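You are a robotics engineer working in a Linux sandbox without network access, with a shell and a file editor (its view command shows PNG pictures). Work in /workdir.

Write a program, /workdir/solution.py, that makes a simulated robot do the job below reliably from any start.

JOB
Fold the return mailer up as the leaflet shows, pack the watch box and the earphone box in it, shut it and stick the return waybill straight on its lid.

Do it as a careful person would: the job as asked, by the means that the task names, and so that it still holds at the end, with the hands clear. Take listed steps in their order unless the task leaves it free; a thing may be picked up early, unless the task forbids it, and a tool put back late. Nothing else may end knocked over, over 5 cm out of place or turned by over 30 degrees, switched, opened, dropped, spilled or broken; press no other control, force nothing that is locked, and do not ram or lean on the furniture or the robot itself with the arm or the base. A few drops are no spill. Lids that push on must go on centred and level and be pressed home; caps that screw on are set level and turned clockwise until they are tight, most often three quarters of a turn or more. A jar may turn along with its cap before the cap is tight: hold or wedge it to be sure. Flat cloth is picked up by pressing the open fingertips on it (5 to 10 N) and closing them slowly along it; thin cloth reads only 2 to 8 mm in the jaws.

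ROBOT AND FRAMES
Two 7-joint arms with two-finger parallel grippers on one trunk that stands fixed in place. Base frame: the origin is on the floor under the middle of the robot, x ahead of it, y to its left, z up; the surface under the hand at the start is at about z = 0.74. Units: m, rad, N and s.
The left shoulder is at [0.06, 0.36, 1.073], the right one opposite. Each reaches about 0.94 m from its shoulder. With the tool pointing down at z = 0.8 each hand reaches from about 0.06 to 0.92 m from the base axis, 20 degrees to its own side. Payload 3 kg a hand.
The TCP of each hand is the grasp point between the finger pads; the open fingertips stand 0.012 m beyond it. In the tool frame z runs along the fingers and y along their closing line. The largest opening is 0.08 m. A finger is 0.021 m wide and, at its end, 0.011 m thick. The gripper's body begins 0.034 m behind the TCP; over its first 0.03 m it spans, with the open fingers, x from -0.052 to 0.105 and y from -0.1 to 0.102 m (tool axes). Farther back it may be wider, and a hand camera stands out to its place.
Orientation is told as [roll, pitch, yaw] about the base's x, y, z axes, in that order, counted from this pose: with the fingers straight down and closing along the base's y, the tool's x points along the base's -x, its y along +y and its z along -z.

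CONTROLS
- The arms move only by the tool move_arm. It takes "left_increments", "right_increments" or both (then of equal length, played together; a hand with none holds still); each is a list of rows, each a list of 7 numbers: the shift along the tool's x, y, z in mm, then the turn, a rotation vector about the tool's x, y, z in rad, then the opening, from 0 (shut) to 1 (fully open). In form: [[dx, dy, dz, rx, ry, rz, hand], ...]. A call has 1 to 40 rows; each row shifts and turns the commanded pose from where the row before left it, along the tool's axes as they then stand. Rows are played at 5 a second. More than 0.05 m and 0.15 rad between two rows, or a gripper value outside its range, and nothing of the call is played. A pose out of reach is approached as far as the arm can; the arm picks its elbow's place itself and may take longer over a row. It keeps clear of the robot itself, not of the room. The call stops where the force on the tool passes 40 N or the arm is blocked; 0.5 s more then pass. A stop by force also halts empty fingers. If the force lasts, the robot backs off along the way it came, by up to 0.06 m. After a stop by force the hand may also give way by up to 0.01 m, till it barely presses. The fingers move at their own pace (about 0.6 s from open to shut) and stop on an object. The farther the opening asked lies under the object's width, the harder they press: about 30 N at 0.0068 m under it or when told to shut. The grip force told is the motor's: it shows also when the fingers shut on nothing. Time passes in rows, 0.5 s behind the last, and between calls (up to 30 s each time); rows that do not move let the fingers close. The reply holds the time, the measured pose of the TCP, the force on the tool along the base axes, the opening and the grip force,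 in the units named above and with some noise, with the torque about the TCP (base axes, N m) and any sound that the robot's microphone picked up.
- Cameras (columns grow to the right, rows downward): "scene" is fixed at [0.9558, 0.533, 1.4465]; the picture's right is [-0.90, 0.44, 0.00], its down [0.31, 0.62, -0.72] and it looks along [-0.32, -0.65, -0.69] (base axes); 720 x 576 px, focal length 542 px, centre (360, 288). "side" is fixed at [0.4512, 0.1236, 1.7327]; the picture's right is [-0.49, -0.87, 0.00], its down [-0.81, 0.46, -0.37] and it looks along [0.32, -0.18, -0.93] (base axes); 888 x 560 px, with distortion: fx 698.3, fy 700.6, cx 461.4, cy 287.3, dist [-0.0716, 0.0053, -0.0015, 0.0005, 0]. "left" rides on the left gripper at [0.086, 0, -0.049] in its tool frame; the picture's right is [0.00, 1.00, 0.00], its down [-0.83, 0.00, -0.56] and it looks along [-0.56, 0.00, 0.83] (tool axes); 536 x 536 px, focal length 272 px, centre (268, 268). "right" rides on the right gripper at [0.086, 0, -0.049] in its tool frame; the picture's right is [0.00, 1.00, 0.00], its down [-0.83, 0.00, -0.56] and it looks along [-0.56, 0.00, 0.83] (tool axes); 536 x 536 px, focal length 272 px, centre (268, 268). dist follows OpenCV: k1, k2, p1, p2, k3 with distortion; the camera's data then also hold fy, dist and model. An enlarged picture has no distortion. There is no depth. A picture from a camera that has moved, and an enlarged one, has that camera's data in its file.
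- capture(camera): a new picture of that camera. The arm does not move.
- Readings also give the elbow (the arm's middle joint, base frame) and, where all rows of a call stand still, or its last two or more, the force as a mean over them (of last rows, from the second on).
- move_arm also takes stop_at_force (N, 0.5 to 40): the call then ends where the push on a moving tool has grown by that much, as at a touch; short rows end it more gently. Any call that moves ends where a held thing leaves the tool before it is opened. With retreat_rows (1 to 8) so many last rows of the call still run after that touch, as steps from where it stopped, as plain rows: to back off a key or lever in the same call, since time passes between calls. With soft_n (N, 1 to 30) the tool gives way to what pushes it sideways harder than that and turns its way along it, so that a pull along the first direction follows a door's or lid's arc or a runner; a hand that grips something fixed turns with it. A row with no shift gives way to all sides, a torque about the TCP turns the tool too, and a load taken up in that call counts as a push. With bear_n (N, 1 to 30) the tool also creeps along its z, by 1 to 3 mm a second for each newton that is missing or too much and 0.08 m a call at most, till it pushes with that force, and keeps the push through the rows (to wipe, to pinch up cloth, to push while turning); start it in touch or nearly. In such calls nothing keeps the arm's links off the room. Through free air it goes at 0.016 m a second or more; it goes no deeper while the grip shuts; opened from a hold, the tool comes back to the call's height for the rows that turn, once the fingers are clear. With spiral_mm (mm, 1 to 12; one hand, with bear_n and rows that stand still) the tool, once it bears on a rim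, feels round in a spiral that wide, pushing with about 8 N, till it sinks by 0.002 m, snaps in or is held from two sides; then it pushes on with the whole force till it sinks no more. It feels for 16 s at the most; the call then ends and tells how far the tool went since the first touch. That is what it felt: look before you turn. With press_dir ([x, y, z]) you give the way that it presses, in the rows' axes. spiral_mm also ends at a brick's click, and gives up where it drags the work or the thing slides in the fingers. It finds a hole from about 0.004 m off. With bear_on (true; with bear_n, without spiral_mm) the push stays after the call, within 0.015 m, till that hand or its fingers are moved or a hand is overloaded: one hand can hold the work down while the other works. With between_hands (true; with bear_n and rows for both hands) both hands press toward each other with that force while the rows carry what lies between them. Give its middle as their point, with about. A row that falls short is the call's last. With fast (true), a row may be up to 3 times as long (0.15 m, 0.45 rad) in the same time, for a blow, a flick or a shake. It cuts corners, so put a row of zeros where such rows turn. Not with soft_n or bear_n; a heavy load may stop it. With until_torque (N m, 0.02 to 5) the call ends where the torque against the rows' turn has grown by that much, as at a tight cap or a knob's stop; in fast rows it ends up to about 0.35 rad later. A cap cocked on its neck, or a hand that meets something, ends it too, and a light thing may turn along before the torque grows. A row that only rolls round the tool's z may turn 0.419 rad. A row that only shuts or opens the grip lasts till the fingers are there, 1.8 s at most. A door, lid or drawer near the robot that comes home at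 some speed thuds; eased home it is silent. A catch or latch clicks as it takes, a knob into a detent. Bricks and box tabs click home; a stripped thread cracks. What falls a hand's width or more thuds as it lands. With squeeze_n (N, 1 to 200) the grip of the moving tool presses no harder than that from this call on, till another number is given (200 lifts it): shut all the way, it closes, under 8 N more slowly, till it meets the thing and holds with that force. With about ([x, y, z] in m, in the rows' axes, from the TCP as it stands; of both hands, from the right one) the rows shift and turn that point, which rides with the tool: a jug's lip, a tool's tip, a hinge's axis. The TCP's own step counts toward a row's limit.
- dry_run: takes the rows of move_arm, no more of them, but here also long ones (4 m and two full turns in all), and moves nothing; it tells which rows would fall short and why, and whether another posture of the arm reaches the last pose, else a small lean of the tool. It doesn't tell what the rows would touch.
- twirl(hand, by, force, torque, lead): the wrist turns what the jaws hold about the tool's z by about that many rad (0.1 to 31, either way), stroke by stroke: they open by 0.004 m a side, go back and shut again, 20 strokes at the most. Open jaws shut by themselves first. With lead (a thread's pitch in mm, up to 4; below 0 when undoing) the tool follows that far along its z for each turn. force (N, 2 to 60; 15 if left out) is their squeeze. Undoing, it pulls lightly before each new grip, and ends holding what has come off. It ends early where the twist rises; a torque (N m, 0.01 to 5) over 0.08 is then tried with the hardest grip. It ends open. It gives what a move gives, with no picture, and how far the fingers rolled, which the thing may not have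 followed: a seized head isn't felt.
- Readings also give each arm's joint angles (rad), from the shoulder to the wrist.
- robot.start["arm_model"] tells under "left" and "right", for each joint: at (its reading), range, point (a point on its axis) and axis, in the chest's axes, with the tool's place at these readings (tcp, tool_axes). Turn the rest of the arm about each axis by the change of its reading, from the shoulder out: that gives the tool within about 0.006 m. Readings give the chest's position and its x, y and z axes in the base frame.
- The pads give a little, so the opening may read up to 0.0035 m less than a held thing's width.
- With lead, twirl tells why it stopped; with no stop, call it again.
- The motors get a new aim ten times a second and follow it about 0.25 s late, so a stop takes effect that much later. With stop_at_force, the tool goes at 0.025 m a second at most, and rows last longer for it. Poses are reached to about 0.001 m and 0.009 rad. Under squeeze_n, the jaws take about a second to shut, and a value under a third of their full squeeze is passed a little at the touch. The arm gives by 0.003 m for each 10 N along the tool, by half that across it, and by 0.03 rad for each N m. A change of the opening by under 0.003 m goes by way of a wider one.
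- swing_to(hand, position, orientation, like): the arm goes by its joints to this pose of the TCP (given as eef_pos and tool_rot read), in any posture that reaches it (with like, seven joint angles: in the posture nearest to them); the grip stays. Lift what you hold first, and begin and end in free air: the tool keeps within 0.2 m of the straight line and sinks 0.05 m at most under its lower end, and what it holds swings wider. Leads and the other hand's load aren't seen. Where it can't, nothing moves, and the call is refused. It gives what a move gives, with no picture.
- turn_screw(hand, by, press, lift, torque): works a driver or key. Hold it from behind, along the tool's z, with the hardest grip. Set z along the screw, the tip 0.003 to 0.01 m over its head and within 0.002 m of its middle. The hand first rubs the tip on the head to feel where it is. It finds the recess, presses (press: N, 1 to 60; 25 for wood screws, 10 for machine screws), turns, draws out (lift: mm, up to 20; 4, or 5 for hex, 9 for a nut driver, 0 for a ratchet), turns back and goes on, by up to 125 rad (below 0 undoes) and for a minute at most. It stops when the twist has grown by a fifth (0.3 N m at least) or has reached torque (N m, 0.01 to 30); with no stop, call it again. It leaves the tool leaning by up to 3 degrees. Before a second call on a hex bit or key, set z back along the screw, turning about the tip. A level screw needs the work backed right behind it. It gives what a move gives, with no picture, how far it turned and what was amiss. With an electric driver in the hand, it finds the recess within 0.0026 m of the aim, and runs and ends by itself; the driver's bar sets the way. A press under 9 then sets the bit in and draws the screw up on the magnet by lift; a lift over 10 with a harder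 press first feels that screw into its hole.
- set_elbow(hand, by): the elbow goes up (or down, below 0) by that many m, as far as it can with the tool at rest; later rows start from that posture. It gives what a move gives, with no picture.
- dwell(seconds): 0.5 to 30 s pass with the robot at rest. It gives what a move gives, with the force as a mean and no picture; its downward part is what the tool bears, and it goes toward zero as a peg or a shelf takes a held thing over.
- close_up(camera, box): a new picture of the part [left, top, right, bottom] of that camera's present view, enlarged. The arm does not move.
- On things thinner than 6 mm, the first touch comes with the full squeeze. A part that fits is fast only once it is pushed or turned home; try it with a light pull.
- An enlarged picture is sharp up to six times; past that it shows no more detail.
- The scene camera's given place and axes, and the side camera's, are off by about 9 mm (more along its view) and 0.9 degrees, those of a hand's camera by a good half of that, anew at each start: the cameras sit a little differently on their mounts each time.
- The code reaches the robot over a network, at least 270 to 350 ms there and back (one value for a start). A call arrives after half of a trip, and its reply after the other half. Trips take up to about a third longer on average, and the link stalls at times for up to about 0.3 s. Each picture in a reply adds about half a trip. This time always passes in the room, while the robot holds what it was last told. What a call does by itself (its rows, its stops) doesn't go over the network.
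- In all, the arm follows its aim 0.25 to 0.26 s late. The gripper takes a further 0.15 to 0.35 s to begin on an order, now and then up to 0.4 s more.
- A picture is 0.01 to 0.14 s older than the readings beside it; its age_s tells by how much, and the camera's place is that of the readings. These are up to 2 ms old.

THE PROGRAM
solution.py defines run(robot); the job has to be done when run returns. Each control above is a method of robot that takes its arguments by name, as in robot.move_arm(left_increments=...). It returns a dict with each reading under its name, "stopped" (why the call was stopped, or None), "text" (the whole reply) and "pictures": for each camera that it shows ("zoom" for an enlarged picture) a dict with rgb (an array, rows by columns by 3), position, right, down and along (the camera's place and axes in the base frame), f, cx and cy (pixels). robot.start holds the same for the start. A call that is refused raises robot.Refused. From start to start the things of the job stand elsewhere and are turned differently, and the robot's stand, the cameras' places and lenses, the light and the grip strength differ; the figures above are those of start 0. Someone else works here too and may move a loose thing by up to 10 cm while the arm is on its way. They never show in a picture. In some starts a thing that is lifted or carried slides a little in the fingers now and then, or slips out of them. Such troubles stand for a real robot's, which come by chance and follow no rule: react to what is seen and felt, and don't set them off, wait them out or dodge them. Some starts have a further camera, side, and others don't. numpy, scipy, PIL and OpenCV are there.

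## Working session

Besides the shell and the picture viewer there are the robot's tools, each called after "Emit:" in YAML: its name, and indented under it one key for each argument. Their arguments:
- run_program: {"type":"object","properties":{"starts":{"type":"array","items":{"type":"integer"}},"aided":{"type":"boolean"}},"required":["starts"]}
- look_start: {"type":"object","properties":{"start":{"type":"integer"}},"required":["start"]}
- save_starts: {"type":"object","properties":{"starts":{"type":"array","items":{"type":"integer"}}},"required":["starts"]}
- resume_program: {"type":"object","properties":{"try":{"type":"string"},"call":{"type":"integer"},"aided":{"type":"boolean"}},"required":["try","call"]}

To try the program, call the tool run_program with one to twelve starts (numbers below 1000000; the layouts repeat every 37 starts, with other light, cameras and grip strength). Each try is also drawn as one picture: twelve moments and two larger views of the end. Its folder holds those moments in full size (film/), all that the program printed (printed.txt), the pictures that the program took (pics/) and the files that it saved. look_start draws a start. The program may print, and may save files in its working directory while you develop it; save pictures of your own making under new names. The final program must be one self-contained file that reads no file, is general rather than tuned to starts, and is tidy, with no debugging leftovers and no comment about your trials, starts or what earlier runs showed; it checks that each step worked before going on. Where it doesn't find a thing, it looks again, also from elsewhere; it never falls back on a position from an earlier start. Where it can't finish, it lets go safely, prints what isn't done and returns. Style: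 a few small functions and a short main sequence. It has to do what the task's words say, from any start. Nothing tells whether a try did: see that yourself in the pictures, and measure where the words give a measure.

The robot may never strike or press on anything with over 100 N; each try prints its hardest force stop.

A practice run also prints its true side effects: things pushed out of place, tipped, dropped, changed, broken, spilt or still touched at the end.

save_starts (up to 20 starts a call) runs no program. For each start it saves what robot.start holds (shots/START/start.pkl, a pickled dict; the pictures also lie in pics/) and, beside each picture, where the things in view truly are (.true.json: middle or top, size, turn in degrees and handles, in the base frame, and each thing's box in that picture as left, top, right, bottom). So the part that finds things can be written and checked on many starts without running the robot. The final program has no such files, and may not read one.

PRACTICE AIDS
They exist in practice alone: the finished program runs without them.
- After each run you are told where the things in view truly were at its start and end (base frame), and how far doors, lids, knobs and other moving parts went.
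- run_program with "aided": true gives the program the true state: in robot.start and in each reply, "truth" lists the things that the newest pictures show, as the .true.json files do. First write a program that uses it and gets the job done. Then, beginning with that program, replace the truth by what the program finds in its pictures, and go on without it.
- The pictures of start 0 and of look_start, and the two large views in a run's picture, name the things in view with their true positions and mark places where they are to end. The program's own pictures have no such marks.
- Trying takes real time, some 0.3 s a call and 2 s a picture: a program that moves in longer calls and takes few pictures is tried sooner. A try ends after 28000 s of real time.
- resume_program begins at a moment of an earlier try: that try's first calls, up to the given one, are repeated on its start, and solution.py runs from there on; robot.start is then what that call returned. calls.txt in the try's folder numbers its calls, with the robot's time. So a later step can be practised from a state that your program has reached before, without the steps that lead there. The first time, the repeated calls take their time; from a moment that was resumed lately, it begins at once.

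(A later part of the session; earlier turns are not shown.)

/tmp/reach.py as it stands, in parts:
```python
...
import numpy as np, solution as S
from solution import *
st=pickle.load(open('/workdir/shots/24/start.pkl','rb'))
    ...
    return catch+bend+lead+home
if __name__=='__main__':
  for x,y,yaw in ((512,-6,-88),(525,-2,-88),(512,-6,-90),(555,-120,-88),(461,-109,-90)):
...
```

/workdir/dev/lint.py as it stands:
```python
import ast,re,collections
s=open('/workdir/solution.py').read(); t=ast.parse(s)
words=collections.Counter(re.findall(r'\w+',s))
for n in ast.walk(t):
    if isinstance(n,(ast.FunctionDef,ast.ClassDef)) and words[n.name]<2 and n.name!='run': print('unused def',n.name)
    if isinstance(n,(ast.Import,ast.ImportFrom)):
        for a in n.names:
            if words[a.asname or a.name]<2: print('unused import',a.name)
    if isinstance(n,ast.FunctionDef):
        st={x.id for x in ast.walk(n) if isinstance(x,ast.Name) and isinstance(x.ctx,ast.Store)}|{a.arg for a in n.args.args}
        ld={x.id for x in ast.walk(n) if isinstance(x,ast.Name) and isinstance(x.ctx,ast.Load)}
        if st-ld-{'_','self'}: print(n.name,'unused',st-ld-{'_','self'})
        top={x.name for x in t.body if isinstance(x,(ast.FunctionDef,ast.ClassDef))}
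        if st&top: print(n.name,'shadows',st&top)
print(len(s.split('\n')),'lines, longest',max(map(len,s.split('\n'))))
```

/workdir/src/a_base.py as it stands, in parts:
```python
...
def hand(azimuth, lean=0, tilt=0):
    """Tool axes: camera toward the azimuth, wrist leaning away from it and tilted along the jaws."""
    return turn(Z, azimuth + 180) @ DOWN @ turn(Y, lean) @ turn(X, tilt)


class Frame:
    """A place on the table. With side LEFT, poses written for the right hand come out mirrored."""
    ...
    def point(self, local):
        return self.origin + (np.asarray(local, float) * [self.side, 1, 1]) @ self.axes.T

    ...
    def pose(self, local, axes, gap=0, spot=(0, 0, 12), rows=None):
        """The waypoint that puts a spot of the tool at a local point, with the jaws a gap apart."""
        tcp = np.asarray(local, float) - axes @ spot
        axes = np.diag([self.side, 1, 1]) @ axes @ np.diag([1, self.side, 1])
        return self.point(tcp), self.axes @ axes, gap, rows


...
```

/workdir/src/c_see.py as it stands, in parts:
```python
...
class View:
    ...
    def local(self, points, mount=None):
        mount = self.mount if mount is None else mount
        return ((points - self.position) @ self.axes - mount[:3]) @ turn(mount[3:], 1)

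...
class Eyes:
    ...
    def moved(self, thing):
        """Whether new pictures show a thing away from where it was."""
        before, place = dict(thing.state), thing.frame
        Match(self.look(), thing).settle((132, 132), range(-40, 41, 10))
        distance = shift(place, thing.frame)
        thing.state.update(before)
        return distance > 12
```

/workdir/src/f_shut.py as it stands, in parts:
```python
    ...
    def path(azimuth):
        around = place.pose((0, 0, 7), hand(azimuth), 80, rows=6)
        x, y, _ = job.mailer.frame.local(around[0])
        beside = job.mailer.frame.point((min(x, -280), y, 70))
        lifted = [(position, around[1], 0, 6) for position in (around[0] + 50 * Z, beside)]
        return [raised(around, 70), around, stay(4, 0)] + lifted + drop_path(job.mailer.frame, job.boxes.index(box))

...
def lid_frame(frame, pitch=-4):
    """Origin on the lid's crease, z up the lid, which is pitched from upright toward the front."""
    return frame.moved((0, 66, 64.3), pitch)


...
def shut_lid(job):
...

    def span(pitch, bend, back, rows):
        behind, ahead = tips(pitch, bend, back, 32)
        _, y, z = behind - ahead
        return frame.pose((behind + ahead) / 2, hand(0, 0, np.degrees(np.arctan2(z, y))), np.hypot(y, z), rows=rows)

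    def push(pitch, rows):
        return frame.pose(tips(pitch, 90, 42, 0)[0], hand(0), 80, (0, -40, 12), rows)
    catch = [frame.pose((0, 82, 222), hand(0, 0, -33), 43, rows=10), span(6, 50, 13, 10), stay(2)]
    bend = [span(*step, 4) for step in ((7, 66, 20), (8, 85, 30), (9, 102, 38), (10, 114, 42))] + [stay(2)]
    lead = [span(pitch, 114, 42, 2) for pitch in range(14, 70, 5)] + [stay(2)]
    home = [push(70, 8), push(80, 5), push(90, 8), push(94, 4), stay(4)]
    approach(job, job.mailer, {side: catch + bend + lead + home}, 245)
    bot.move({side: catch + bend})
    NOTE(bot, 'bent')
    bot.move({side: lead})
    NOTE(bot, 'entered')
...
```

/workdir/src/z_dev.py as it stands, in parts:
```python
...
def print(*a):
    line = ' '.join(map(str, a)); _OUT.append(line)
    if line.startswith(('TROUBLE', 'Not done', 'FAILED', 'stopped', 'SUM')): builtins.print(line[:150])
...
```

```bash
cd /workdir; cat > /tmp/geo.py <<'E'
import sys; sys.path.insert(0,'/workdir')
import numpy as np, solution as S
fr=S.Frame(0,0,0,z=0)
def tips(pitch,bend,back,front):
    lid=S.lid_frame(fr.moved((0,-min(pitch/3,5),0)),pitch)
    tuck=lid.moved((0,0,120),bend)
    return fr.local(lid.point((0,1.5,120-back))), fr.local(tuck.point((0,1.5,front)))
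b,a=tips(6,50,13,32)
_,y,z=b-a
print(b,a,(a+b)/2,np.degrees(np.arctan2(z,y)),np.hypot(y,z))
p=fr.pose((a+b)/2,S.hand(0,0,np.degrees(np.arctan2(z,y))),np.hypot(y,z),rows=10)
print(p); print('old start',p[0]-55*p[1][:,2])
q=fr.pose((0,82,222),S.hand(0,0,-33),43,rows=10); print(q)
for pp in (q,(p[0]-55*p[1][:,2],p[1],p[2]),p):
    for s in (-1,1): print(np.round(pp[0]+pp[1]@np.array([0,s*pp[2]/2,12]),1),end=' ')
    print()
print('lid top rest',S.lid_frame(fr).point((0,0,120)), 'tuck tip at 40', S.lid_frame(fr).moved((0,0,120),40).point((0,0,45)))
E
python3 /tmp/geo.py
```

```text
[  0.   54.3 170.9] [  0.   25.8 202.8] [  0.   40.  186.8] -48.1895419382982 42.81147914796535
(array([  0. ,  49. , 194.8]), array([[ 1. , -0. , -0. ],
       [-0. , -0.7, -0.7],
       [ 0. ,  0.7, -0.7]]), np.float64(42.81147914796535), 10)
old start [  0.   90.  231.5]
(array([  0. ,  88.5, 232.1]), array([[ 1. , -0. , -0. ],
       [-0. , -0.8, -0.5],
       [ 0. ,  0.5, -0.8]]), 43, 10)
[  0.  100.  210.3] [ -0.   64.  233.7] 
[  0.   95.3 207.5] [  0.   66.8 239.4] 
[  0.   54.3 170.9] [ -0.   25.8 202.8] 
lid top rest [  0.   74.4 184. ] tuck tip at 40 [  0.   47.9 220.4]
```

```bash
cd /workdir; sed -i 's/frame.pose((0, 82, 222), hand(0, 0, -33), 43, rows=10)/frame.pose((0, 84, 227), hand(0, 0, -33), 43, rows=10)/' src/f_shut.py /tmp/reach.py; ./mk >/dev/null 2>&1; timeout 100 python3 /tmp/reach.py 2>&1 | tail -20; echo rc $?
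```

```text
rc 0
```

```bash
cd /workdir; grep -n "^def print\|^print\|__name__" solution.py | head; sed -i 's/^from solution import \*/from solution import *\nfrom builtins import print/' /tmp/reach.py; sed -i "s/^if __name__=='__main__':/if True:/" /tmp/reach.py; timeout 100 python3 /tmp/reach.py 2>&1 | tail -20
```

```text
1577:def print(*a):
512 -6 -88 [(1, 32, [0.22, 1.0], 754, 0, 751), (-1, 32, [0.29, 1.0], 754, 0, 750)] [ 90.   3. 237.] [-0.5 -0.  -0.8]
525 -2 -88 [(1, 31, [0.28, 0.92], 768, 0, 764), (-1, 31, [0.29, 1.0], 763, 0, 760)] [ 90.   3. 237.] [-0.5 -0.  -0.8]
42.81147914796537 [  0.  90. 231.] [  0.  49. 195.] [-0.8  0.  -0.7]
42.81147914796537 [  0.  90. 231.] [  0.  49. 195.] [-0.8 -0.  -0.7]
512 -6 -90 [(1, 32, [0.28, 1.0], 751, 0, 748), (-1, 32, [0.29, 1.0], 757, 0, 754)] [ 91.   0. 237.] [-0.5 -0.  -0.8]
555 -120 -88 [(1, 32, [0.21, 1.0], 747, 0, 744), (-1, 0, None, 849, 0, 846)] [ 90.   3. 237.] [-0.5 -0.  -0.8]
461 -109 -90 [(1, 32, [0.26, 1.0], 662, 0, 658), (-1, 30, [0.29, 0.9], 771, 0, 768)] [ 91.   0. 237.] [-0.5 -0.  -0.8]
```

```bash
cd /workdir; sed -i 's/frame.pose((0, 84, 227), hand(0, 0, -33), 43, rows=10)/frame.pose((0, 83, 225), hand(0, 0, -33), 44, rows=10)/' src/f_shut.py; ./mk final=1; python3 dev/lint.py; cp solution.py bak/final_084.py; rm -rf bak/src_084; cp -r src bak/src_084; diff bak/final_083.py solution.py; python3 -c "import solution; print('import ok')"; wc -l solution.py
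```

```text
1551 lines, longest 120
1373,1374c1373
<     catch = span(6, 50, 13, 10)
<     catch = [(catch[0] - 55 * catch[1][:, 2], *catch[1:]), catch, stay(2)]
---
>     catch = [frame.pose((0, 83, 225), hand(0, 0, -33), 44, rows=10), span(6, 50, 13, 10), stay(2)]
import ok
1550 solution.py
```

Emit:
run_program:
  starts: [222,224,227,229,231,237,242,246,249,252]
  aided: false

```text
start 222: the program ran to its end; ended at 1339 s after 514 calls; force stops 0; side effects: none; picture: runs/084_start222/film.png
truly, at the start (base frame, m): return mailer middle [0.68, -0.089, 0.741], turned 127.0 degrees; watch box middle [0.6, 0.167, 0.749], turned 156.0 degrees; return mailer inside top [0.677, -0.092, 0.743], turned 127.0 degrees; earphone box middle [0.858, 0.243, 0.749], turned -158.0 degrees; return waybill middle [0.745, -0.408, 0.815], turned -79.0 degrees; return mailer left lid wing middle [0.6, -0.292, 0.741], turned to 0.0 degrees (shut 90.0, open 0.0); return mailer left back ear middle [0.682, -0.246, 0.741], turned to 0.0 degrees (shut 90.0, open 0.0); label feeder middle [0.776, -0.402, 0.777], turned -79.0 degrees; return mailer tuck flap middle [0.461, -0.251, 0.741], turned to -0.0 degrees (shut 90.0, open 0.0); return mailer lid middle [0.532, -0.199, 0.741], turned to -0.0 degrees (shut 90.0, open 0.0); lock lead middle [0.619, -0.534, 0.743]; return mailer back wall middle [0.605, -0.145, 0.741], turned to -0.0 degrees (shut 90.0, open 0.0); barrel plug middle [0.734, -0.51, 0.746], turned -90.0 degrees; return mailer right inner wall middle [0.558, 0.075, 0.741], turned to 0.0 degrees (shut 90.0, open 0.0); return mailer left wall top middle [0.781, -0.226, 0.741], turned to 0.0 degrees (shut 90.0, open 0.0); return mailer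 left outer wall middle [0.76, -0.198, 0.741], turned to 0.0 degrees (shut 90.0, open 0.0)
truly, at the end (base frame, m): return mailer middle [0.528, -0.12, 0.741], turned -89.0 degrees; return waybill middle [0.529, -0.121, 0.804], turned -91.0 degrees; lock lead middle [0.619, -0.534, 0.743]; return mailer left wall top middle [0.527, -0.02, 0.805], turned to 79.4 degrees (shut 90.0, open 0.0); return mailer right wall top middle [0.53, -0.221, 0.805], turned to 81.5 degrees (shut 90.0, open 0.0); label feeder middle [0.776, -0.402, 0.777], turned -79.0 degrees; barrel plug middle [0.734, -0.51, 0.746], turned -90.0 degrees; return mailer left outer wall middle [0.527, -0.017, 0.773], turned to 89.7 degrees (shut 90.0, open 0.0); return mailer right outer wall middle [0.53, -0.224, 0.773], turned to 89.6 degrees (shut 90.0, open 0.0); return mailer left inner wall middle [0.527, -0.024, 0.775], turned to 99.8 degrees (shut 90.0, open 0.0); return mailer right inner wall middle [0.529, -0.217, 0.774], turned to 97.7 degrees (shut 90.0, open 0.0); return mailer left lid wing middle [0.528, -0.033, 0.779], turned to 101.1 degrees (shut 90.0, open 0.0); lock lead middle [0.619, -0.63, 0.743]; barrel plug middle [0.734, -0.557, 0.746], turned -90.0 degrees; barrel plug middle [0.734, -0.606, 0.746], turned -90.0 degrees; barrel plug middle [0.734, -0.653, 0.746], turned -90.0 degrees
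truly, parts that move: return mailer left lid wing turns from 90 (shut) to 0 (open) degrees: 0 at the start, -0.1 to 172 on the way, 101.1 at the end; return mailer left back ear turns from 90 (shut) to 0 (open) degrees: 0 at the start, -16.9 to 149.4 on the way, 89.5 at the end; return mailer tuck flap turns from 90 (shut) to 0 (open) degrees: -0 at the start, -0 to 109.4 on the way, 87.9 at the end; return mailer lid turns from 90 (shut) to 0 (open) degrees: -0 at the start, -3.5 to 91.6 on the way, 91.6 at the end; return mailer back wall turns from 90 (shut) to 0 (open) degrees: -0 at the start, -0 to 143.5 on the way, 90.6 at the end; return mailer right inner wall turns from 90 (shut) to 0 (open) degrees: 0 at the start, 0 to 110.6 on the way, 97.7 at the end; return mailer left wall top turns from 90 (shut) to 0 (open) degrees: 0 at the start, -0.3 to 87.9 on the way, 79.4 at the end; return mailer left outer wall turns from 90 (shut) to 0 (open) degrees: 0 at the start, -1.9 to 90.2 on the way, 89.7 at the end
raising the front wall: it has not worked

start 224: the program ran to its end; ended at 966 s after 398 calls; force stops 0; side effects: none; picture: runs/084_start224/film.png
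truly, at the start (base frame, m): return mailer middle [0.473, 0.023, 0.741], turned -97.0 degrees; watch box middle [0.385, 0.329, 0.749], turned 9.0 degrees; return mailer inside top [0.477, 0.023, 0.743], turned -97.0 degrees; earphone box middle [0.608, 0.309, 0.749], turned -155.0 degrees; return waybill middle [0.398, -0.351, 0.815], turned -68.0 degrees; return mailer right lid wing middle [0.643, -0.114, 0.741], turned to 0.0 degrees (shut 90.0, open 0.0); return mailer right back ear middle [0.549, -0.114, 0.741], turned to 0.0 degrees (shut 90.0, open 0.0); return mailer left inner wall middle [0.497, 0.226, 0.741], turned to 0.0 degrees (shut 90.0, open 0.0); return mailer left wall top middle [0.493, 0.192, 0.741], turned to 0.0 degrees (shut 90.0, open 0.0); return mailer left back ear middle [0.579, 0.139, 0.741], turned to 0.0 degrees (shut 90.0, open 0.0); return mailer left outer wall middle [0.489, 0.157, 0.741], turned to 0.0 degrees (shut 90.0, open 0.0); return mailer lid middle [0.656, 0.001, 0.741], turned to -0.0 degrees (shut 90.0, open 0.0); return mailer right outer wall middle [0.457, -0.111, 0.741], turned to 0.0 degrees (shut 90.0, open 0.0); return mailer right wall top middle [0.453, -0.146, 0.741], turned to 0.0 degrees (shut 90.0, open 0.0); return mailer back wall middle [0.565, 0.012, 0.741], turned to -0.0 degrees (shut 90.0, open 0.0); return mailer right inner wall middle [0.449, -0.18, 0.741], turned to 0.0 degrees (shut 90.0, open 0.0)
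truly, at the end (base frame, m): return mailer middle [0.471, -0.138, 0.741], turned -90.0 degrees; watch box middle [0.385, 0.329, 0.749], turned 9.0 degrees; return mailer inside top [0.475, -0.138, 0.743], turned -90.0 degrees; earphone box middle [0.608, 0.309, 0.749], turned -155.0 degrees; return waybill middle [0.398, -0.351, 0.815], turned -68.0 degrees; return mailer left lid wing middle [0.543, -0.023, 0.865], turned to -0.3 degrees (shut 90.0, open 0.0); return mailer right lid wing middle [0.543, -0.254, 0.865], turned to -1.1 degrees (shut 90.0, open 0.0); barrel plug middle [0.534, -0.46, 0.746], turned -90.0 degrees; barrel plug middle [0.534, -0.507, 0.746], turned -90.0 degrees; label feeder middle [0.427, -0.339, 0.777], turned -68.0 degrees; barrel plug middle [0.534, -0.556, 0.746], turned -90.0 degrees; lock lead middle [0.419, -0.484, 0.743]; barrel plug middle [0.534, -0.603, 0.746], turned -90.0 degrees; return mailer left wall top middle [0.471, -0.038, 0.805], turned to 80.2 degrees (shut 90.0, open 0.0); return mailer right wall top middle [0.471, -0.239, 0.805], turned to 82.9 degrees (shut 90.0, open 0.0); lock lead middle [0.419, -0.58, 0.743]
truly, parts that move: return mailer right lid wing turns from 90 (shut) to 0 (open) degrees: 0 at the start, -1.2 to 1.2 on the way, -1.1 at the end; return mailer right back ear turns from 90 (shut) to 0 (open) degrees: 0 at the start, -17.6 to 156.1 on the way, 89.5 at the end; return mailer left inner wall turns from 90 (shut) to 0 (open) degrees: 0 at the start, 0 to 110 on the way, 99 at the end; return mailer left wall top turns from 90 (shut) to 0 (open) degrees: 0 at the start, -0.4 to 94 on the way, 80.2 at the end; return mailer left back ear turns from 90 (shut) to 0 (open) degrees: 0 at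 the start, -17.6 to 149.7 on the way, 89.5 at the end; return mailer left outer wall turns from 90 (shut) to 0 (open) degrees: 0 at the start, -1.8 to 90.4 on the way, 89.6 at the end; return mailer lid turns from 90 (shut) to 0 (open) degrees: -0 at the start, -0.5 to 1.5 on the way, -0.3 at the end; return mailer right outer wall turns from 90 (shut) to 0 (open) degrees: 0 at the start, 0 to 90.4 on the way, 89.6 at the end
packing the earphone box: the arm finds no way
packing the earphone box: the arm finds no way
packing the earphone box: the arm finds no way
packing the earphone box: the arm finds no way
Not done: packing the earphone box, packing the watch box, folding the tuck flap, folding the right wing, folding the left wing, shutting the lid, laying the waybill on the lid, pressing the waybill on

start 227: the program ran to its end; ended at 1364 s after 574 calls; force stops 0; side effects: none; picture: runs/084_start227/film.png
truly, at the start (base frame, m): return mailer middle [0.462, -0.039, 0.741], turned -56.0 degrees; watch box middle [0.392, 0.245, 0.749], turned 0.0 degrees; return mailer inside top [0.465, -0.037, 0.743], turned -56.0 degrees; earphone box middle [0.608, 0.276, 0.749], turned -66.0 degrees; return waybill middle [0.412, -0.412, 0.815], turned -96.0 degrees; return mailer right wall top middle [0.557, -0.18, 0.741], turned to 0.0 degrees (shut 90.0, open 0.0); return mailer right inner wall middle [0.576, -0.208, 0.741], turned to 0.0 degrees (shut 90.0, open 0.0); return mailer right outer wall middle [0.537, -0.151, 0.741], turned to 0.0 degrees (shut 90.0, open 0.0); return mailer right front ear middle [0.457, -0.196, 0.741], turned to -0.0 degrees (shut 90.0, open 0.0); return mailer left lid wing middle [0.551,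 0.161, 0.741], turned to 0.0 degrees (shut 90.0, open 0.0); return mailer right back ear middle [0.609, -0.093, 0.741], turned to 0.0 degrees (shut 90.0, open 0.0); return mailer left back ear middle [0.466, 0.118, 0.741], turned to 0.0 degrees (shut 90.0, open 0.0); label feeder middle [0.444, -0.415, 0.777], turned -96.0 degrees; return mailer front wall middle [0.385, -0.091, 0.741], turned to 0.0 degrees (shut 90.0, open 0.0); return mailer back wall middle [0.539, 0.013, 0.741], turned to -0.0 degrees (shut 90.0, open 0.0); return mailer tuck flap middle [0.687, 0.113, 0.741], turned to -0.0 degrees (shut 90.0, open 0.0)
truly, at the end (base frame, m): return waybill middle [0.47, -0.067, 0.804], turned -90.0 degrees; label feeder middle [0.444, -0.415, 0.777], turned -96.0 degrees; barrel plug middle [0.534, -0.51, 0.746], turned -90.0 degrees; return mailer right wall top middle [0.466, -0.168, 0.805], turned to 83.9 degrees (shut 90.0, open 0.0); return mailer left wall top middle [0.467, 0.033, 0.805], turned to 81.4 degrees (shut 90.0, open 0.0); barrel plug middle [0.534, -0.557, 0.746], turned -90.0 degrees; lock lead middle [0.418, -0.534, 0.743]; return mailer right outer wall middle [0.466, -0.171, 0.773], turned to 89.6 degrees (shut 90.0, open 0.0); return mailer left outer wall middle [0.467, 0.036, 0.773], turned to 89.6 degrees (shut 90.0, open 0.0); return mailer right inner wall middle [0.466, -0.164, 0.774], turned to 95.4 degrees (shut 90.0, open 0.0); return mailer left inner wall middle [0.466, 0.029, 0.775], turned to 97.8 degrees (shut 90.0, open 0.0); barrel plug middle [0.534, -0.606, 0.746], turned -90.0 degrees; barrel plug middle [0.534, -0.653, 0.746], turned -90.0 degrees; return mailer lid middle [0.466, -0.067, 0.802], turned to 91.1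 degrees (shut 90.0, open 0.0); return mailer back wall middle [0.527, -0.068, 0.773], turned to 91.1 degrees (shut 90.0, open 0.0); barrel plug middle [0.534, -0.702, 0.746], turned -90.0 degrees
truly, parts that move: return mailer right wall top turns from 90 (shut) to 0 (open) degrees: 0 at the start, -0.1 to 97.3 on the way, 83.9 at the end; return mailer right inner wall turns from 90 (shut) to 0 (open) degrees: 0 at the start, 0 to 108.9 on the way, 95.4 at the end; return mailer right outer wall turns from 90 (shut) to 0 (open) degrees: 0 at the start, -0.2 to 90.4 on the way, 89.6 at the end; return mailer right front ear turns from 90 (shut) to 0 (open) degrees: -0 at the start, -1 to 92.6 on the way, 89.5 at the end; return mailer left lid wing turns from 90 (shut) to 0 (open) degrees: 0 at the start, 0 to 172 on the way, 102.6 at the end; return mailer right back ear turns from 90 (shut) to 0 (open) degrees: 0 at the start, -20.2 to 155.8 on the way, 89.6 at the end; return mailer left back ear turns from 90 (shut) to 0 (open) degrees: 0 at the start, -20.2 to 151.5 on the way, 89.6 at the end; return mailer front wall turns from 90 (shut) to 0 (open) degrees: 0 at the start, 0 to 89.1 on the way, 89.1 at the end

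start 229: the program ran to its end; ended at 552 s after 217 calls; force stops 3, the hardest at 52 N; side effects: none; picture: runs/084_start229/film.png
truly, at the start (base frame, m): return mailer middle [0.508, -0.102, 0.741], turned -126.0 degrees; watch box middle [0.426, 0.156, 0.749], turned -12.0 degrees; return mailer inside top [0.512, -0.104, 0.743], turned -126.0 degrees; earphone box middle [0.737, 0.133, 0.749], turned -135.0 degrees; return waybill middle [0.432, -0.48, 0.815], turned -123.0 degrees; return mailer right back ear middle [0.508, -0.259, 0.741], turned to 0.0 degrees (shut 90.0, open 0.0); return mailer right lid wing middle [0.591, -0.304, 0.741], turned to 0.0 degrees (shut 90.0, open 0.0); return mailer right outer wall middle [0.429, -0.211, 0.741], turned to 0.0 degrees (shut 90.0, open 0.0); return mailer right wall top middle [0.409, -0.239, 0.741], turned to 0.0 degrees (shut 90.0, open 0.0); return mailer right inner wall middle [0.388, -0.267, 0.741], turned to 0.0 degrees (shut 90.0, open 0.0); return mailer back wall middle [0.584, -0.157, 0.741], turned to -0.0 degrees (shut 90.0, open 0.0); return mailer lid middle [0.658, -0.21, 0.741], turned to -0.0 degrees (shut 90.0, open 0.0); label feeder middle [0.459, -0.497, 0.777], turned -123.0 degrees; return mailer tuck flap middle [0.729, -0.262, 0.741], turned to -0.0 degrees (shut 90.0, open 0.0); return mailer right front ear middle [0.359, -0.151, 0.741], turned to -0.0 degrees (shut 90.0, open 0.0); return mailer left front ear middle [0.509, 0.055, 0.741], turned to -0.0 degrees (shut 90.0, open 0.0)
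truly, at the end (base frame, m): return mailer middle [0.539, -0.08, 0.741], turned -90.0 degrees; watch box middle [0.418, 0.16, 0.749], turned -11.0 degrees; return mailer inside top [0.543, -0.08, 0.743], turned -90.0 degrees; earphone box middle [0.737, 0.133, 0.749], turned -135.0 degrees; return waybill middle [0.432, -0.48, 0.815], turned -123.0 degrees; return mailer right lid wing middle [0.607, -0.195, 0.865], turned to 0.7 degrees (shut 90.0, open 0.0); return mailer left lid wing middle [0.607, 0.036, 0.865], turned to 0.3 degrees (shut 90.0, open 0.0); label feeder middle [0.459, -0.497, 0.777], turned -123.0 degrees; return mailer right inner wall middle [0.539, -0.284, 0.742], turned to -0.1 degrees (shut 90.0, open 0.0); return mailer right back ear middle [0.605, -0.207, 0.771], turned to -0.9 degrees (shut 90.0, open 0.0); return mailer left inner wall middle [0.538, 0.124, 0.742], turned to 0.1 degrees (shut 90.0, open 0.0); return mailer right wall top middle [0.539, -0.25, 0.742], turned to -0.1 degrees (shut 90.0, open 0.0); return mailer left back ear middle [0.605, 0.048, 0.771], turned to -0.9 degrees (shut 90.0, open 0.0); return mailer left wall top middle [0.538, 0.09, 0.742], turned to -0.1 degrees (shut 90.0, open 0.0); return mailer tuck flap middle [0.604, -0.08, 0.952], turned to 0.3 degrees (shut 90.0, open 0.0); return mailer right outer wall middle [0.539, -0.215, 0.742], turned to 0.1 degrees (shut 90.0, open 0.0)
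truly, parts that move: return mailer right back ear turns from 90 (shut) to 0 (open) degrees: 0 at the start, -10.3 to 1 on the way, -0.9 at the end; return mailer right lid wing turns from 90 (shut) to 0 (open) degrees: 0 at the start, 0 to 0.9 on the way, 0.7 at the end; return mailer right outer wall turns from 90 (shut) to 0 (open) degrees: 0 at the start, 0 to 1.1 on the way, 0.1 at the end; return mailer right wall top turns from 90 (shut) to 0 (open) degrees: 0 at the start, -0.1 to 0.2 on the way, -0.1 at the end; return mailer right inner wall turns from 90 (shut) to 0 (open) degrees: 0 at the start, -0.1 to 0.1 on the way, -0.1 at the end; return mailer back wall turns from 90 (shut) to 0 (open) degrees: -0 at the start, -0 to 141.1 on the way, 81.9 at the end; return mailer lid turns from 90 (shut) to 0 (open) degrees: -0 at the start, -0.3 to 15.8 on the way, 9.8 at the end; return mailer tuck flap turns from 90 (shut) to 0 (open) degrees: -0 at the start, -0 to 0.5 on the way, 0.3 at the end
raising the back wall: it has not worked
raising the back wall: stopped in row 38 (right hand): the force on the tool passed its limit at 52 N (the readings are from after the stop); the commanded pose is now the measured one
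raising the back wall: stopped in row 38 (left hand): the force on the tool passed its limit at 40 N (the readings are from after the stop); the commanded pose is now the measured one
raising the back wall: stopped in row 38 (right hand): the force on the tool passed its limit at 47 N (the readings are from after the stop); the commanded pose is now the measured one
Not done: raising the back wall, folding the left ears, raising the left wall, locking the left wall, folding the right ears, raising the right wall, locking the right wall, packing the earphone box, packing the watch box, folding the tuck flap, folding the right wing, folding the left wing, shutting the lid, laying the waybill on the lid, pressing the waybill on

start 231: the program ran to its end; ended at 1276 s after 499 calls; force stops 0; side effects: none; picture: runs/084_start231/film.png
truly, at the start (base frame, m): return mailer middle [0.57, -0.094, 0.741], turned -114.0 degrees; watch box middle [0.533, 0.163, 0.749], turned 2.0 degrees; return mailer inside top [0.573, -0.096, 0.743], turned -114.0 degrees; earphone box middle [0.805, 0.052, 0.749], turned 159.0 degrees; return waybill middle [0.674, -0.464, 0.815], turned -53.0 degrees; return mailer right inner wall middle [0.486, -0.28, 0.741], turned to 0.0 degrees (shut 90.0, open 0.0); return mailer right wall top middle [0.5, -0.249, 0.741], turned to 0.0 degrees (shut 90.0, open 0.0); return mailer right outer wall middle [0.514, -0.217, 0.741], turned to 0.0 degrees (shut 90.0, open 0.0); return mailer left inner wall middle [0.654, 0.092, 0.741], turned to 0.0 degrees (shut 90.0, open 0.0); return mailer right front ear middle [0.434, -0.172, 0.741], turned to -0.0 degrees (shut 90.0, open 0.0); return mailer right back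 ear middle [0.601, -0.248, 0.741], turned to 0.0 degrees (shut 90.0, open 0.0); return mailer left wall top middle [0.64, 0.061, 0.741], turned to 0.0 degrees (shut 90.0, open 0.0); return mailer left front ear middle [0.539, 0.06, 0.741], turned to -0.0 degrees (shut 90.0, open 0.0); return mailer left outer wall middle [0.626, 0.029, 0.741], turned to 0.0 degrees (shut 90.0, open 0.0); return mailer front wall middle [0.485, -0.056, 0.741], turned to 0.0 degrees (shut 90.0, open 0.0); return mailer right lid wing middle [0.691, -0.276, 0.741], turned to 0.0 degrees (shut 90.0, open 0.0)
truly, at the end (base frame, m): return waybill middle [0.507, -0.109, 0.804], turned -88.0 degrees; label feeder middle [0.699, -0.445, 0.777], turned -53.0 degrees; return mailer left wall top middle [0.501, -0.008, 0.805], turned to 75.5 degrees (shut 90.0, open 0.0); return mailer right wall top middle [0.508, -0.208, 0.805], turned to 84.2 degrees (shut 90.0, open 0.0); return mailer left outer wall middle [0.501, -0.005, 0.773], turned to 89.7 degrees (shut 90.0, open 0.0); return mailer right outer wall middle [0.508, -0.212, 0.773], turned to 89.6 degrees (shut 90.0, open 0.0); return mailer left inner wall middle [0.501, -0.012, 0.775], turned to 103.7 degrees (shut 90.0, open 0.0); return mailer right inner wall middle [0.508, -0.204, 0.774], turned to 95.1 degrees (shut 90.0, open 0.0); lock lead middle [0.569, -0.634, 0.743]; return mailer lid middle [0.505, -0.108, 0.802], turned to 91.3 degrees (shut 90.0, open 0.0); return mailer back wall middle [0.566, -0.106, 0.773], turned to 91.0 degrees (shut 90.0, open 0.0); lock lead middle [0.569, -0.73, 0.743]; return mailer tuck flap middle [0.446, -0.11, 0.772], turned to 88.3 degrees (shut 90.0, open 0.0); return mailer front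 wall middle [0.443, -0.11, 0.773], turned to 89.2 degrees (shut 90.0, open 0.0); barrel plug middle [0.684, -0.753, 0.746], turned -90.0 degrees
truly, parts that move: return mailer right inner wall turns from 90 (shut) to 0 (open) degrees: 0 at the start, 0 to 107.3 on the way, 95.1 at the end; return mailer right wall top turns from 90 (shut) to 0 (open) degrees: 0 at the start, 0 to 93.2 on the way, 84.2 at the end; return mailer right outer wall turns from 90 (shut) to 0 (open) degrees: 0 at the start, 0 to 89.9 on the way, 89.6 at the end; return mailer left inner wall turns from 90 (shut) to 0 (open) degrees: 0 at the start, 0 to 121.6 on the way, 103.7 at the end; return mailer right front ear turns from 90 (shut) to 0 (open) degrees: -0 at the start, -0 to 91.4 on the way, 89.5 at the end; return mailer right back ear turns from 90 (shut) to 0 (open) degrees: 0 at the start, -22.7 to 154.5 on the way, 89.6 at the end; return mailer left wall top turns from 90 (shut) to 0 (open) degrees: 0 at the start, -0.3 to 79.5 on the way, 75.5 at the end; return mailer left front ear turns from 90 (shut) to 0 (open) degrees: -0 at the start, -1.1 to 127.7 on the way, 89.6 at the end

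start 237: the program ran to its end; ended at 1275 s after 490 calls; force stops 0; side effects: none; picture: runs/084_start237/film.png
truly, at the start (base frame, m): return mailer middle [0.48, 0.016, 0.741], turned -106.0 degrees; watch box middle [0.405, 0.319, 0.749], turned -52.0 degrees; return mailer inside top [0.483, 0.015, 0.743], turned -106.0 degrees; earphone box middle [0.705, 0.181, 0.749], turned 102.0 degrees; return waybill middle [0.607, -0.296, 0.815], turned -107.0 degrees; label feeder middle [0.638, -0.306, 0.777], turned -107.0 degrees; return mailer right lid wing middle [0.627, -0.144, 0.741], turned to 0.0 degrees (shut 90.0, open 0.0); return mailer left inner wall middle [0.534, 0.213, 0.741], turned to 0.0 degrees (shut 90.0, open 0.0); return mailer left wall top middle [0.525, 0.18, 0.741], turned to 0.0 degrees (shut 90.0, open 0.0); return mailer right back ear middle [0.534, -0.131, 0.741], turned to 0.0 degrees (shut 90.0, open 0.0); return mailer left outer wall middle [0.516, 0.147, 0.741], turned to 0.0 degrees (shut 90.0, open 0.0); return mailer tuck flap middle [0.742, -0.057, 0.741], turned to -0.0 degrees (shut 90.0, open 0.0); return mailer lid middle [0.657, -0.033, 0.741], turned to -0.0 degrees (shut 90.0, open 0.0); return mailer left front ear middle [0.425, 0.164, 0.741], turned to -0.0 degrees (shut 90.0, open 0.0); return mailer left back ear middle [0.602, 0.115, 0.741], turned to 0.0 degrees (shut 90.0, open 0.0); return mailer back wall middle [0.569, -0.008, 0.741], turned to -0.0 degrees (shut 90.0, open 0.0)
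truly, at the end (base frame, m): return mailer middle [0.507, -0.011, 0.741], turned -92.0 degrees; return waybill middle [0.507, -0.012, 0.804], turned -90.0 degrees; label feeder middle [0.638, -0.306, 0.777], turned -107.0 degrees; barrel plug middle [0.584, -0.46, 0.746], turned -90.0 degrees; return mailer left wall top middle [0.51, 0.09, 0.805], turned to 79.0 degrees (shut 90.0, open 0.0); return mailer right wall top middle [0.504, -0.111, 0.805], turned to 80.7 degrees (shut 90.0, open 0.0); lock lead middle [0.469, -0.484, 0.743]; return mailer left outer wall middle [0.511, 0.093, 0.773], turned to 89.7 degrees (shut 90.0, open 0.0); return mailer right outer wall middle [0.504, -0.114, 0.773], turned to 89.6 degrees (shut 90.0, open 0.0); return mailer left inner wall middle [0.51, 0.086, 0.775], turned to 100.2 degrees (shut 90.0, open 0.0); return mailer right inner wall middle [0.504, -0.107, 0.775], turned to 98.5 degrees (shut 90.0, open 0.0); return mailer right lid wing middle [0.505, -0.102, 0.779], turned to 92.0 degrees (shut 90.0, open 0.0); lock lead middle [0.469, -0.58, 0.743]; barrel plug middle [0.584, -0.603, 0.746], turned -90.0 degrees; return mailer lid middle [0.508, -0.011, 0.802], turned to 91.7 degrees (shut 90.0, open 0.0); return mailer back wall middle [0.568, -0.013, 0.773], turned to 90.5 degrees (shut 90.0, open 0.0)
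truly, parts that move: return mailer right lid wing turns from 90 (shut) to 0 (open) degrees: 0 at the start, -1.4 to 172 on the way, 92 at the end; return mailer left inner wall turns from 90 (shut) to 0 (open) degrees: 0 at the start, 0 to 111.1 on the way, 100.2 at the end; return mailer left wall top turns from 90 (shut) to 0 (open) degrees: 0 at the start, -0.3 to 80.9 on the way, 79 at the end; return mailer right back ear turns from 90 (shut) to 0 (open) degrees: 0 at the start, -18.3 to 157.3 on the way, 89.6 at the end; return mailer left outer wall turns from 90 (shut) to 0 (open) degrees: 0 at the start, -0.8 to 90.3 on the way, 89.7 at the end; return mailer tuck flap turns from 90 (shut) to 0 (open) degrees: -0 at the start, -0 to 114.1 on the way, 87.9 at the end; return mailer lid turns from 90 (shut) to 0 (open) degrees: -0 at the start, -2.7 to 91.7 on the way, 91.7 at the end; return mailer left front ear turns from 90 (shut) to 0 (open) degrees: -0 at the start, -1 to 92.2 on the way, 89.5 at the end

start 242: the program ran to its end; ended at 1218 s after 477 calls; force stops 0; side effects: return bill is still touched; picture: runs/084_start242/film.png
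truly, at the start (base frame, m): return mailer middle [0.484, 0.057, 0.741], turned -98.0 degrees; watch box middle [0.465, 0.345, 0.749], turned 1.0 degrees; return mailer inside top [0.488, 0.057, 0.743], turned -98.0 degrees; earphone box middle [0.648, 0.263, 0.749], turned -157.0 degrees; return waybill middle [0.408, -0.291, 0.815], turned -75.0 degrees; return mailer right lid wing middle [0.653, -0.082, 0.741], turned to 0.0 degrees (shut 90.0, open 0.0); return mailer right back ear middle [0.558, -0.081, 0.741], turned to 0.0 degrees (shut 90.0, open 0.0); return mailer left inner wall middle [0.511, 0.26, 0.741], turned to 0.0 degrees (shut 90.0, open 0.0); return mailer left wall top middle [0.506, 0.226, 0.741], turned to 0.0 degrees (shut 90.0, open 0.0); return mailer right wall top middle [0.462, -0.111, 0.741], turned to 0.0 degrees (shut 90.0, open 0.0); return mailer right outer wall middle [0.466, -0.077, 0.741], turned to 0.0 degrees (shut 90.0, open 0.0); return mailer right inner wall middle [0.457, -0.145, 0.741], turned to 0.0 degrees (shut 90.0, open 0.0); return mailer lid middle [0.667, 0.033, 0.741], turned to -0.0 degrees (shut 90.0, open 0.0); return mailer left outer wall middle [0.502, 0.191, 0.741], turned to 0.0 degrees (shut 90.0, open 0.0); return mailer back wall middle [0.576, 0.045, 0.741], turned to -0.0 degrees (shut 90.0, open 0.0); return mailer left back ear middle [0.592, 0.171, 0.741], turned to 0.0 degrees (shut 90.0, open 0.0)
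truly, at the end (base frame, m): return waybill middle [0.6, -0.307, 0.968], turned 33.0 degrees; label feeder middle [0.439, -0.282, 0.777], turned -75.0 degrees; barrel plug middle [0.584, -0.41, 0.746], turned -90.0 degrees; barrel plug middle [0.584, -0.457, 0.746], turned -90.0 degrees; return mailer right wall top middle [0.52, -0.099, 0.805], turned to 81.6 degrees (shut 90.0, open 0.0); return mailer left wall top middle [0.517, 0.101, 0.805], turned to 79.9 degrees (shut 90.0, open 0.0); lock lead middle [0.469, -0.434, 0.743]; return mailer right outer wall middle [0.52, -0.102, 0.773], turned to 89.6 degrees (shut 90.0, open 0.0); return mailer left outer wall middle [0.517, 0.105, 0.773], turned to 89.6 degrees (shut 90.0, open 0.0); barrel plug middle [0.584, -0.506, 0.746], turned -90.0 degrees; return mailer right inner wall middle [0.52, -0.095, 0.774], turned to 97.7 degrees (shut 90.0, open 0.0); return mailer left inner wall middle [0.517, 0.098, 0.775], turned to 99.3 degrees (shut 90.0, open 0.0); return mailer right front ear middle [0.483, -0.099, 0.774], turned to 89.7 degrees (shut 90.0, open 0.0); return mailer left lid wing middle [0.517, 0.088, 0.779], turned to 102.7 degrees (shut 90.0, open 0.0); return mailer left front ear middle [0.48, 0.101, 0.774], turned to 89.5 degrees (shut 90.0, open 0.0); lock lead middle [0.469, -0.53, 0.743]
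truly, parts that move: return mailer right lid wing turns from 90 (shut) to 0 (open) degrees: 0 at the start, -1.3 to 172 on the way, 89.1 at the end; return mailer right back ear turns from 90 (shut) to 0 (open) degrees: 0 at the start, -19.4 to 153.7 on the way, 89.5 at the end; return mailer left inner wall turns from 90 (shut) to 0 (open) degrees: 0 at the start, 0 to 110.9 on the way, 99.3 at the end; return mailer left wall top turns from 90 (shut) to 0 (open) degrees: 0 at the start, -0.3 to 86.7 on the way, 79.9 at the end; return mailer right wall top turns from 90 (shut) to 0 (open) degrees: 0 at the start, 0 to 93.6 on the way, 81.6 at the end; return mailer right outer wall turns from 90 (shut) to 0 (open) degrees: 0 at the start, 0 to 90.4 on the way, 89.6 at the end; return mailer right inner wall turns from 90 (shut) to 0 (open) degrees: 0 at the start, 0 to 110.3 on the way, 97.7 at the end; return mailer lid turns from 90 (shut) to 0 (open) degrees: -0 at the start, -3.3 to 91 on the way, 91 at the end
laying the waybill on the lid: the arm finds no way
laying the waybill on the lid: the waybill is nowhere to be seen
laying the waybill on the lid: the waybill is nowhere to be seen
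laying the waybill on the lid: the waybill is nowhere to be seen
Not done: laying the waybill on the lid, pressing the waybill on

start 246: the program ran to its end; ended at 1360 s after 540 calls; force stops 0; side effects: none; picture: runs/084_start246/film.png
truly, at the start (base frame, m): return mailer middle [0.577, 0.038, 0.741], turned -70.0 degrees; watch box middle [0.59, 0.356, 0.749], turned 2.0 degrees; return mailer inside top [0.58, 0.039, 0.743], turned -70.0 degrees; earphone box middle [0.734, 0.34, 0.749], turned -106.0 degrees; return waybill middle [0.579, -0.307, 0.815], turned -71.0 degrees; return mailer right inner wall middle [0.646, -0.154, 0.741], turned to 0.0 degrees (shut 90.0, open 0.0); label feeder middle [0.609, -0.297, 0.777], turned -71.0 degrees; return mailer right wall top middle [0.634, -0.122, 0.741], turned to 0.0 degrees (shut 90.0, open 0.0); return mailer right outer wall middle [0.623, -0.089, 0.741], turned to 0.0 degrees (shut 90.0, open 0.0); return mailer right back ear middle [0.706, -0.051, 0.741], turned to 0.0 degrees (shut 90.0, open 0.0); return mailer right front ear middle [0.534, -0.113, 0.741], turned to -0.0 degrees (shut 90.0, open 0.0); return mailer right lid wing middle [0.79, -0.007, 0.741], turned to 0.0 degrees (shut 90.0, open 0.0); barrel plug middle [0.684, -0.41, 0.746], turned -90.0 degrees; return mailer back wall middle [0.664, 0.07, 0.741], turned to -0.0 degrees (shut 90.0, open 0.0); return mailer left back ear middle [0.619, 0.189, 0.741], turned to 0.0 degrees (shut 90.0, open 0.0); return mailer front wall middle [0.489, 0.006, 0.741], turned to 0.0 degrees (shut 90.0, open 0.0)
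truly, at the end (base frame, m): return mailer middle [0.502, -0.008, 0.741], turned -91.0 degrees; return waybill middle [0.502, -0.009, 0.804], turned -91.0 degrees; label feeder middle [0.609, -0.297, 0.777], turned -71.0 degrees; lock lead middle [0.568, -0.434, 0.743]; return mailer left wall top middle [0.503, 0.092, 0.805], turned to 82.2 degrees (shut 90.0, open 0.0); return mailer right wall top middle [0.5, -0.108, 0.805], turned to 85.2 degrees (shut 90.0, open 0.0); barrel plug middle [0.684, -0.41, 0.746], turned -90.0 degrees; return mailer left outer wall middle [0.503, 0.096, 0.773], turned to 89.6 degrees (shut 90.0, open 0.0); return mailer right outer wall middle [0.5, -0.111, 0.773], turned to 89.6 degrees (shut 90.0, open 0.0); return mailer left inner wall middle [0.503, 0.088, 0.774], turned to 97.1 degrees (shut 90.0, open 0.0); return mailer right lid wing middle [0.501, -0.1, 0.779], turned to 90.5 degrees (shut 90.0, open 0.0); return mailer right inner wall middle [0.5, -0.104, 0.774], turned to 94.1 degrees (shut 90.0, open 0.0); barrel plug middle [0.684, -0.457, 0.746], turned -90.0 degrees; lock lead middle [0.568, -0.53, 0.743]; barrel plug middle [0.684, -0.506, 0.746], turned -90.0 degrees; barrel plug middle [0.684, -0.553, 0.746], turned -90.0 degrees
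truly, parts that move: return mailer right inner wall turns from 90 (shut) to 0 (open) degrees: 0 at the start, 0 to 97.5 on the way, 94.1 at the end; return mailer right wall top turns from 90 (shut) to 0 (open) degrees: 0 at the start, 0 to 97.3 on the way, 85.2 at the end; return mailer right outer wall turns from 90 (shut) to 0 (open) degrees: 0 at the start, 0 to 89.9 on the way, 89.6 at the end; return mailer right back ear turns from 90 (shut) to 0 (open) degrees: 0 at the start, -20.5 to 155.6 on the way, 89.6 at the end; return mailer right front ear turns from 90 (shut) to 0 (open) degrees: -0 at the start, -0 to 93.2 on the way, 89.5 at the end; return mailer right lid wing turns from 90 (shut) to 0 (open) degrees: 0 at the start, -1.5 to 172 on the way, 90.5 at the end; return mailer back wall turns from 90 (shut) to 0 (open) degrees: -0 at the start, -0 to 144.9 on the way, 90.9 at the end; return mailer left back ear turns from 90 (shut) to 0 (open) degrees: 0 at the start, -20.5 to 151.2 on the way, 89.5 at the end
raising the front wall: it has not worked

start 249: the program ran to its end; ended at 1158 s after 448 calls; force stops 0; side effects: none; picture: runs/084_start249/film.png
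truly, at the start (base frame, m): return mailer middle [0.437, -0.061, 0.741], turned -91.0 degrees; watch box middle [0.523, 0.268, 0.749], turned 73.0 degrees; return mailer inside top [0.441, -0.061, 0.743], turned -91.0 degrees; earphone box middle [0.721, 0.178, 0.749], turned -1.0 degrees; return waybill middle [0.441, -0.419, 0.815], turned -56.0 degrees; return mailer right lid wing middle [0.62, -0.179, 0.741], turned to 0.0 degrees (shut 90.0, open 0.0); return mailer right back ear middle [0.526, -0.19, 0.741], turned to 0.0 degrees (shut 90.0, open 0.0); label feeder middle [0.467, -0.401, 0.777], turned -56.0 degrees; return mailer lid middle [0.621, -0.064, 0.741], turned to -0.0 degrees (shut 90.0, open 0.0); return mailer left inner wall middle [0.44, 0.143, 0.741], turned to 0.0 degrees (shut 90.0, open 0.0); return mailer tuck flap middle [0.709, -0.065, 0.741], turned to -0.0 degrees (shut 90.0, open 0.0); return mailer left back ear middle [0.53, 0.065, 0.741], turned to 0.0 degrees (shut 90.0, open 0.0); return mailer right wall top middle [0.434, -0.231, 0.741], turned to 0.0 degrees (shut 90.0, open 0.0); return mailer left lid wing middle [0.624, 0.052, 0.741], turned to 0.0 degrees (shut 90.0, open 0.0); return mailer right inner wall middle [0.434, -0.265, 0.741], turned to 0.0 degrees (shut 90.0, open 0.0); return mailer right outer wall middle [0.435, -0.196, 0.741], turned to 0.0 degrees (shut 90.0, open 0.0)
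truly, at the end (base frame, m): return mailer middle [0.5, -0.088, 0.741], turned -89.0 degrees; return waybill middle [0.504, -0.088, 0.804], turned -90.0 degrees; label feeder middle [0.468, -0.401, 0.777], turned -56.0 degrees; barrel plug middle [0.584, -0.51, 0.746], turned -90.0 degrees; return mailer right wall top middle [0.502, -0.188, 0.805], turned to 82.3 degrees (shut 90.0, open 0.0); return mailer left wall top middle [0.498, 0.012, 0.805], turned to 83.2 degrees (shut 90.0, open 0.0); lock lead middle [0.469, -0.534, 0.743]; barrel plug middle [0.584, -0.557, 0.746], turned -90.0 degrees; return mailer right outer wall middle [0.502, -0.192, 0.773], turned to 89.6 degrees (shut 90.0, open 0.0); return mailer left outer wall middle [0.498, 0.015, 0.773], turned to 89.6 degrees (shut 90.0, open 0.0); return mailer right inner wall middle [0.502, -0.184, 0.774], turned to 97.0 degrees (shut 90.0, open 0.0); return mailer left inner wall middle [0.498, 0.008, 0.774], turned to 96.1 degrees (shut 90.0, open 0.0); barrel plug middle [0.584, -0.606, 0.746], turned -90.0 degrees; lock lead middle [0.469, -0.63, 0.743]; barrel plug middle [0.584, -0.653, 0.746], turned -90.0 degrees; return mailer lid middle [0.5, -0.088, 0.802], turned to 91.1 degrees (shut 90.0, open 0.0)
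truly, parts that move: return mailer right lid wing turns from 90 (shut) to 0 (open) degrees: 0 at the start, -1.4 to 172 on the way, 91.3 at the end; return mailer right back ear turns from 90 (shut) to 0 (open) degrees: 0 at the start, -16.5 to 156.1 on the way, 89.6 at the end; return mailer lid turns from 90 (shut) to 0 (open) degrees: -0 at the start, -3.2 to 91.1 on the way, 91.1 at the end; return mailer left inner wall turns from 90 (shut) to 0 (open) degrees: 0 at the start, 0 to 109.8 on the way, 96.1 at the end; return mailer tuck flap turns from 90 (shut) to 0 (open) degrees: -0 at the start, -0 to 112.4 on the way, 88.5 at the end; return mailer left back ear turns from 90 (shut) to 0 (open) degrees: 0 at the start, -16.5 to 149.3 on the way, 89.6 at the end; return mailer right wall top turns from 90 (shut) to 0 (open) degrees: 0 at the start, 0 to 96 on the way, 82.3 at the end; return mailer left lid wing turns from 90 (shut) to 0 (open) degrees: 0 at the start, -0.7 to 172 on the way, 102.6 at the end

start 252: the program ran to its end; ended at 1250 s after 487 calls; force stops 1, the hardest at 40 N; side effects: none; picture: runs/084_start252/film.png
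truly, at the start (base frame, m): return mailer middle [0.452, -0.113, 0.741], turned -69.0 degrees; watch box middle [0.49, 0.206, 0.749], turned 11.0 degrees; return mailer inside top [0.456, -0.112, 0.743], turned -69.0 degrees; earphone box middle [0.669, 0.168, 0.749], turned -124.0 degrees; return waybill middle [0.599, -0.42, 0.815], turned -66.0 degrees; return mailer right wall top middle [0.513, -0.272, 0.741], turned to 0.0 degrees (shut 90.0, open 0.0); return mailer right outer wall middle [0.5, -0.239, 0.741], turned to 0.0 degrees (shut 90.0, open 0.0); return mailer right inner wall middle [0.525, -0.304, 0.741], turned to 0.0 degrees (shut 90.0, open 0.0); return mailer right back ear middle [0.583, -0.199, 0.741], turned to 0.0 degrees (shut 90.0, open 0.0); return mailer right front ear middle [0.412, -0.265, 0.741], turned to -0.0 degrees (shut 90.0, open 0.0); label feeder middle [0.628, -0.407, 0.777], turned -66.0 degrees; return mailer right lid wing middle [0.666, -0.154, 0.741], turned to 0.0 degrees (shut 90.0, open 0.0); return mailer back wall middle [0.539, -0.08, 0.741], turned to -0.0 degrees (shut 90.0, open 0.0); return mailer front wall middle [0.365, -0.147, 0.741], turned to 0.0 degrees (shut 90.0, open 0.0); return mailer left lid wing middle [0.583, 0.061, 0.741], turned to 0.0 degrees (shut 90.0, open 0.0); return mailer lid middle [0.624, -0.047, 0.741], turned to -0.0 degrees (shut 90.0, open 0.0)
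truly, at the end (base frame, m): return mailer middle [0.506, -0.109, 0.741], turned -91.0 degrees; return waybill middle [0.511, -0.11, 0.804], turned -91.0 degrees; label feeder middle [0.628, -0.407, 0.777], turned -66.0 degrees; barrel plug middle [0.584, -0.56, 0.746], turned -90.0 degrees; return mailer left wall top middle [0.507, -0.009, 0.805], turned to 82.5 degrees (shut 90.0, open 0.0); return mailer right wall top middle [0.505, -0.209, 0.804], turned to 90.5 degrees (shut 90.0, open 0.0); lock lead middle [0.468, -0.584, 0.743]; barrel plug middle [0.584, -0.607, 0.746], turned -90.0 degrees; return mailer left outer wall middle [0.507, -0.006, 0.773], turned to 89.6 degrees (shut 90.0, open 0.0); return mailer right outer wall middle [0.505, -0.213, 0.773], turned to 89.6 degrees (shut 90.0, open 0.0); return mailer left inner wall middle [0.507, -0.013, 0.774], turned to 96.8 degrees (shut 90.0, open 0.0); return mailer right lid wing middle [0.505, -0.2, 0.779], turned to 92.0 degrees (shut 90.0, open 0.0); return mailer right inner wall middle [0.505, -0.206, 0.773], turned to 88.9 degrees (shut 90.0, open 0.0); barrel plug middle [0.584, -0.656, 0.746], turned -90.0 degrees; lock lead middle [0.468, -0.68, 0.743]; return mailer lid middle [0.506, -0.109, 0.802], turned to 91.1 degrees (shut 90.0, open 0.0)
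truly, parts that move: return mailer right wall top turns from 90 (shut) to 0 (open) degrees: 0 at the start, 0 to 96.9 on the way, 90.5 at the end; return mailer right outer wall turns from 90 (shut) to 0 (open) degrees: 0 at the start, 0 to 90.4 on the way, 89.6 at the end; return mailer right inner wall turns from 90 (shut) to 0 (open) degrees: 0 at the start, 0 to 109.8 on the way, 88.9 at the end; return mailer right back ear turns from 90 (shut) to 0 (open) degrees: 0 at the start, -24.2 to 158.6 on the way, 89.6 at the end; return mailer right front ear turns from 90 (shut) to 0 (open) degrees: -0 at the start, -0 to 92 on the way, 89.5 at the end; return mailer right lid wing turns from 90 (shut) to 0 (open) degrees: 0 at the start, -1.4 to 172 on the way, 92 at the end; return mailer back wall turns from 90 (shut) to 0 (open) degrees: -0 at the start, -0 to 146.3 on the way, 91.1 at the end; return mailer front wall turns from 90 (shut) to 0 (open) degrees: 0 at the start, 0 to 88.7 on the way, 87.6 at the end
```

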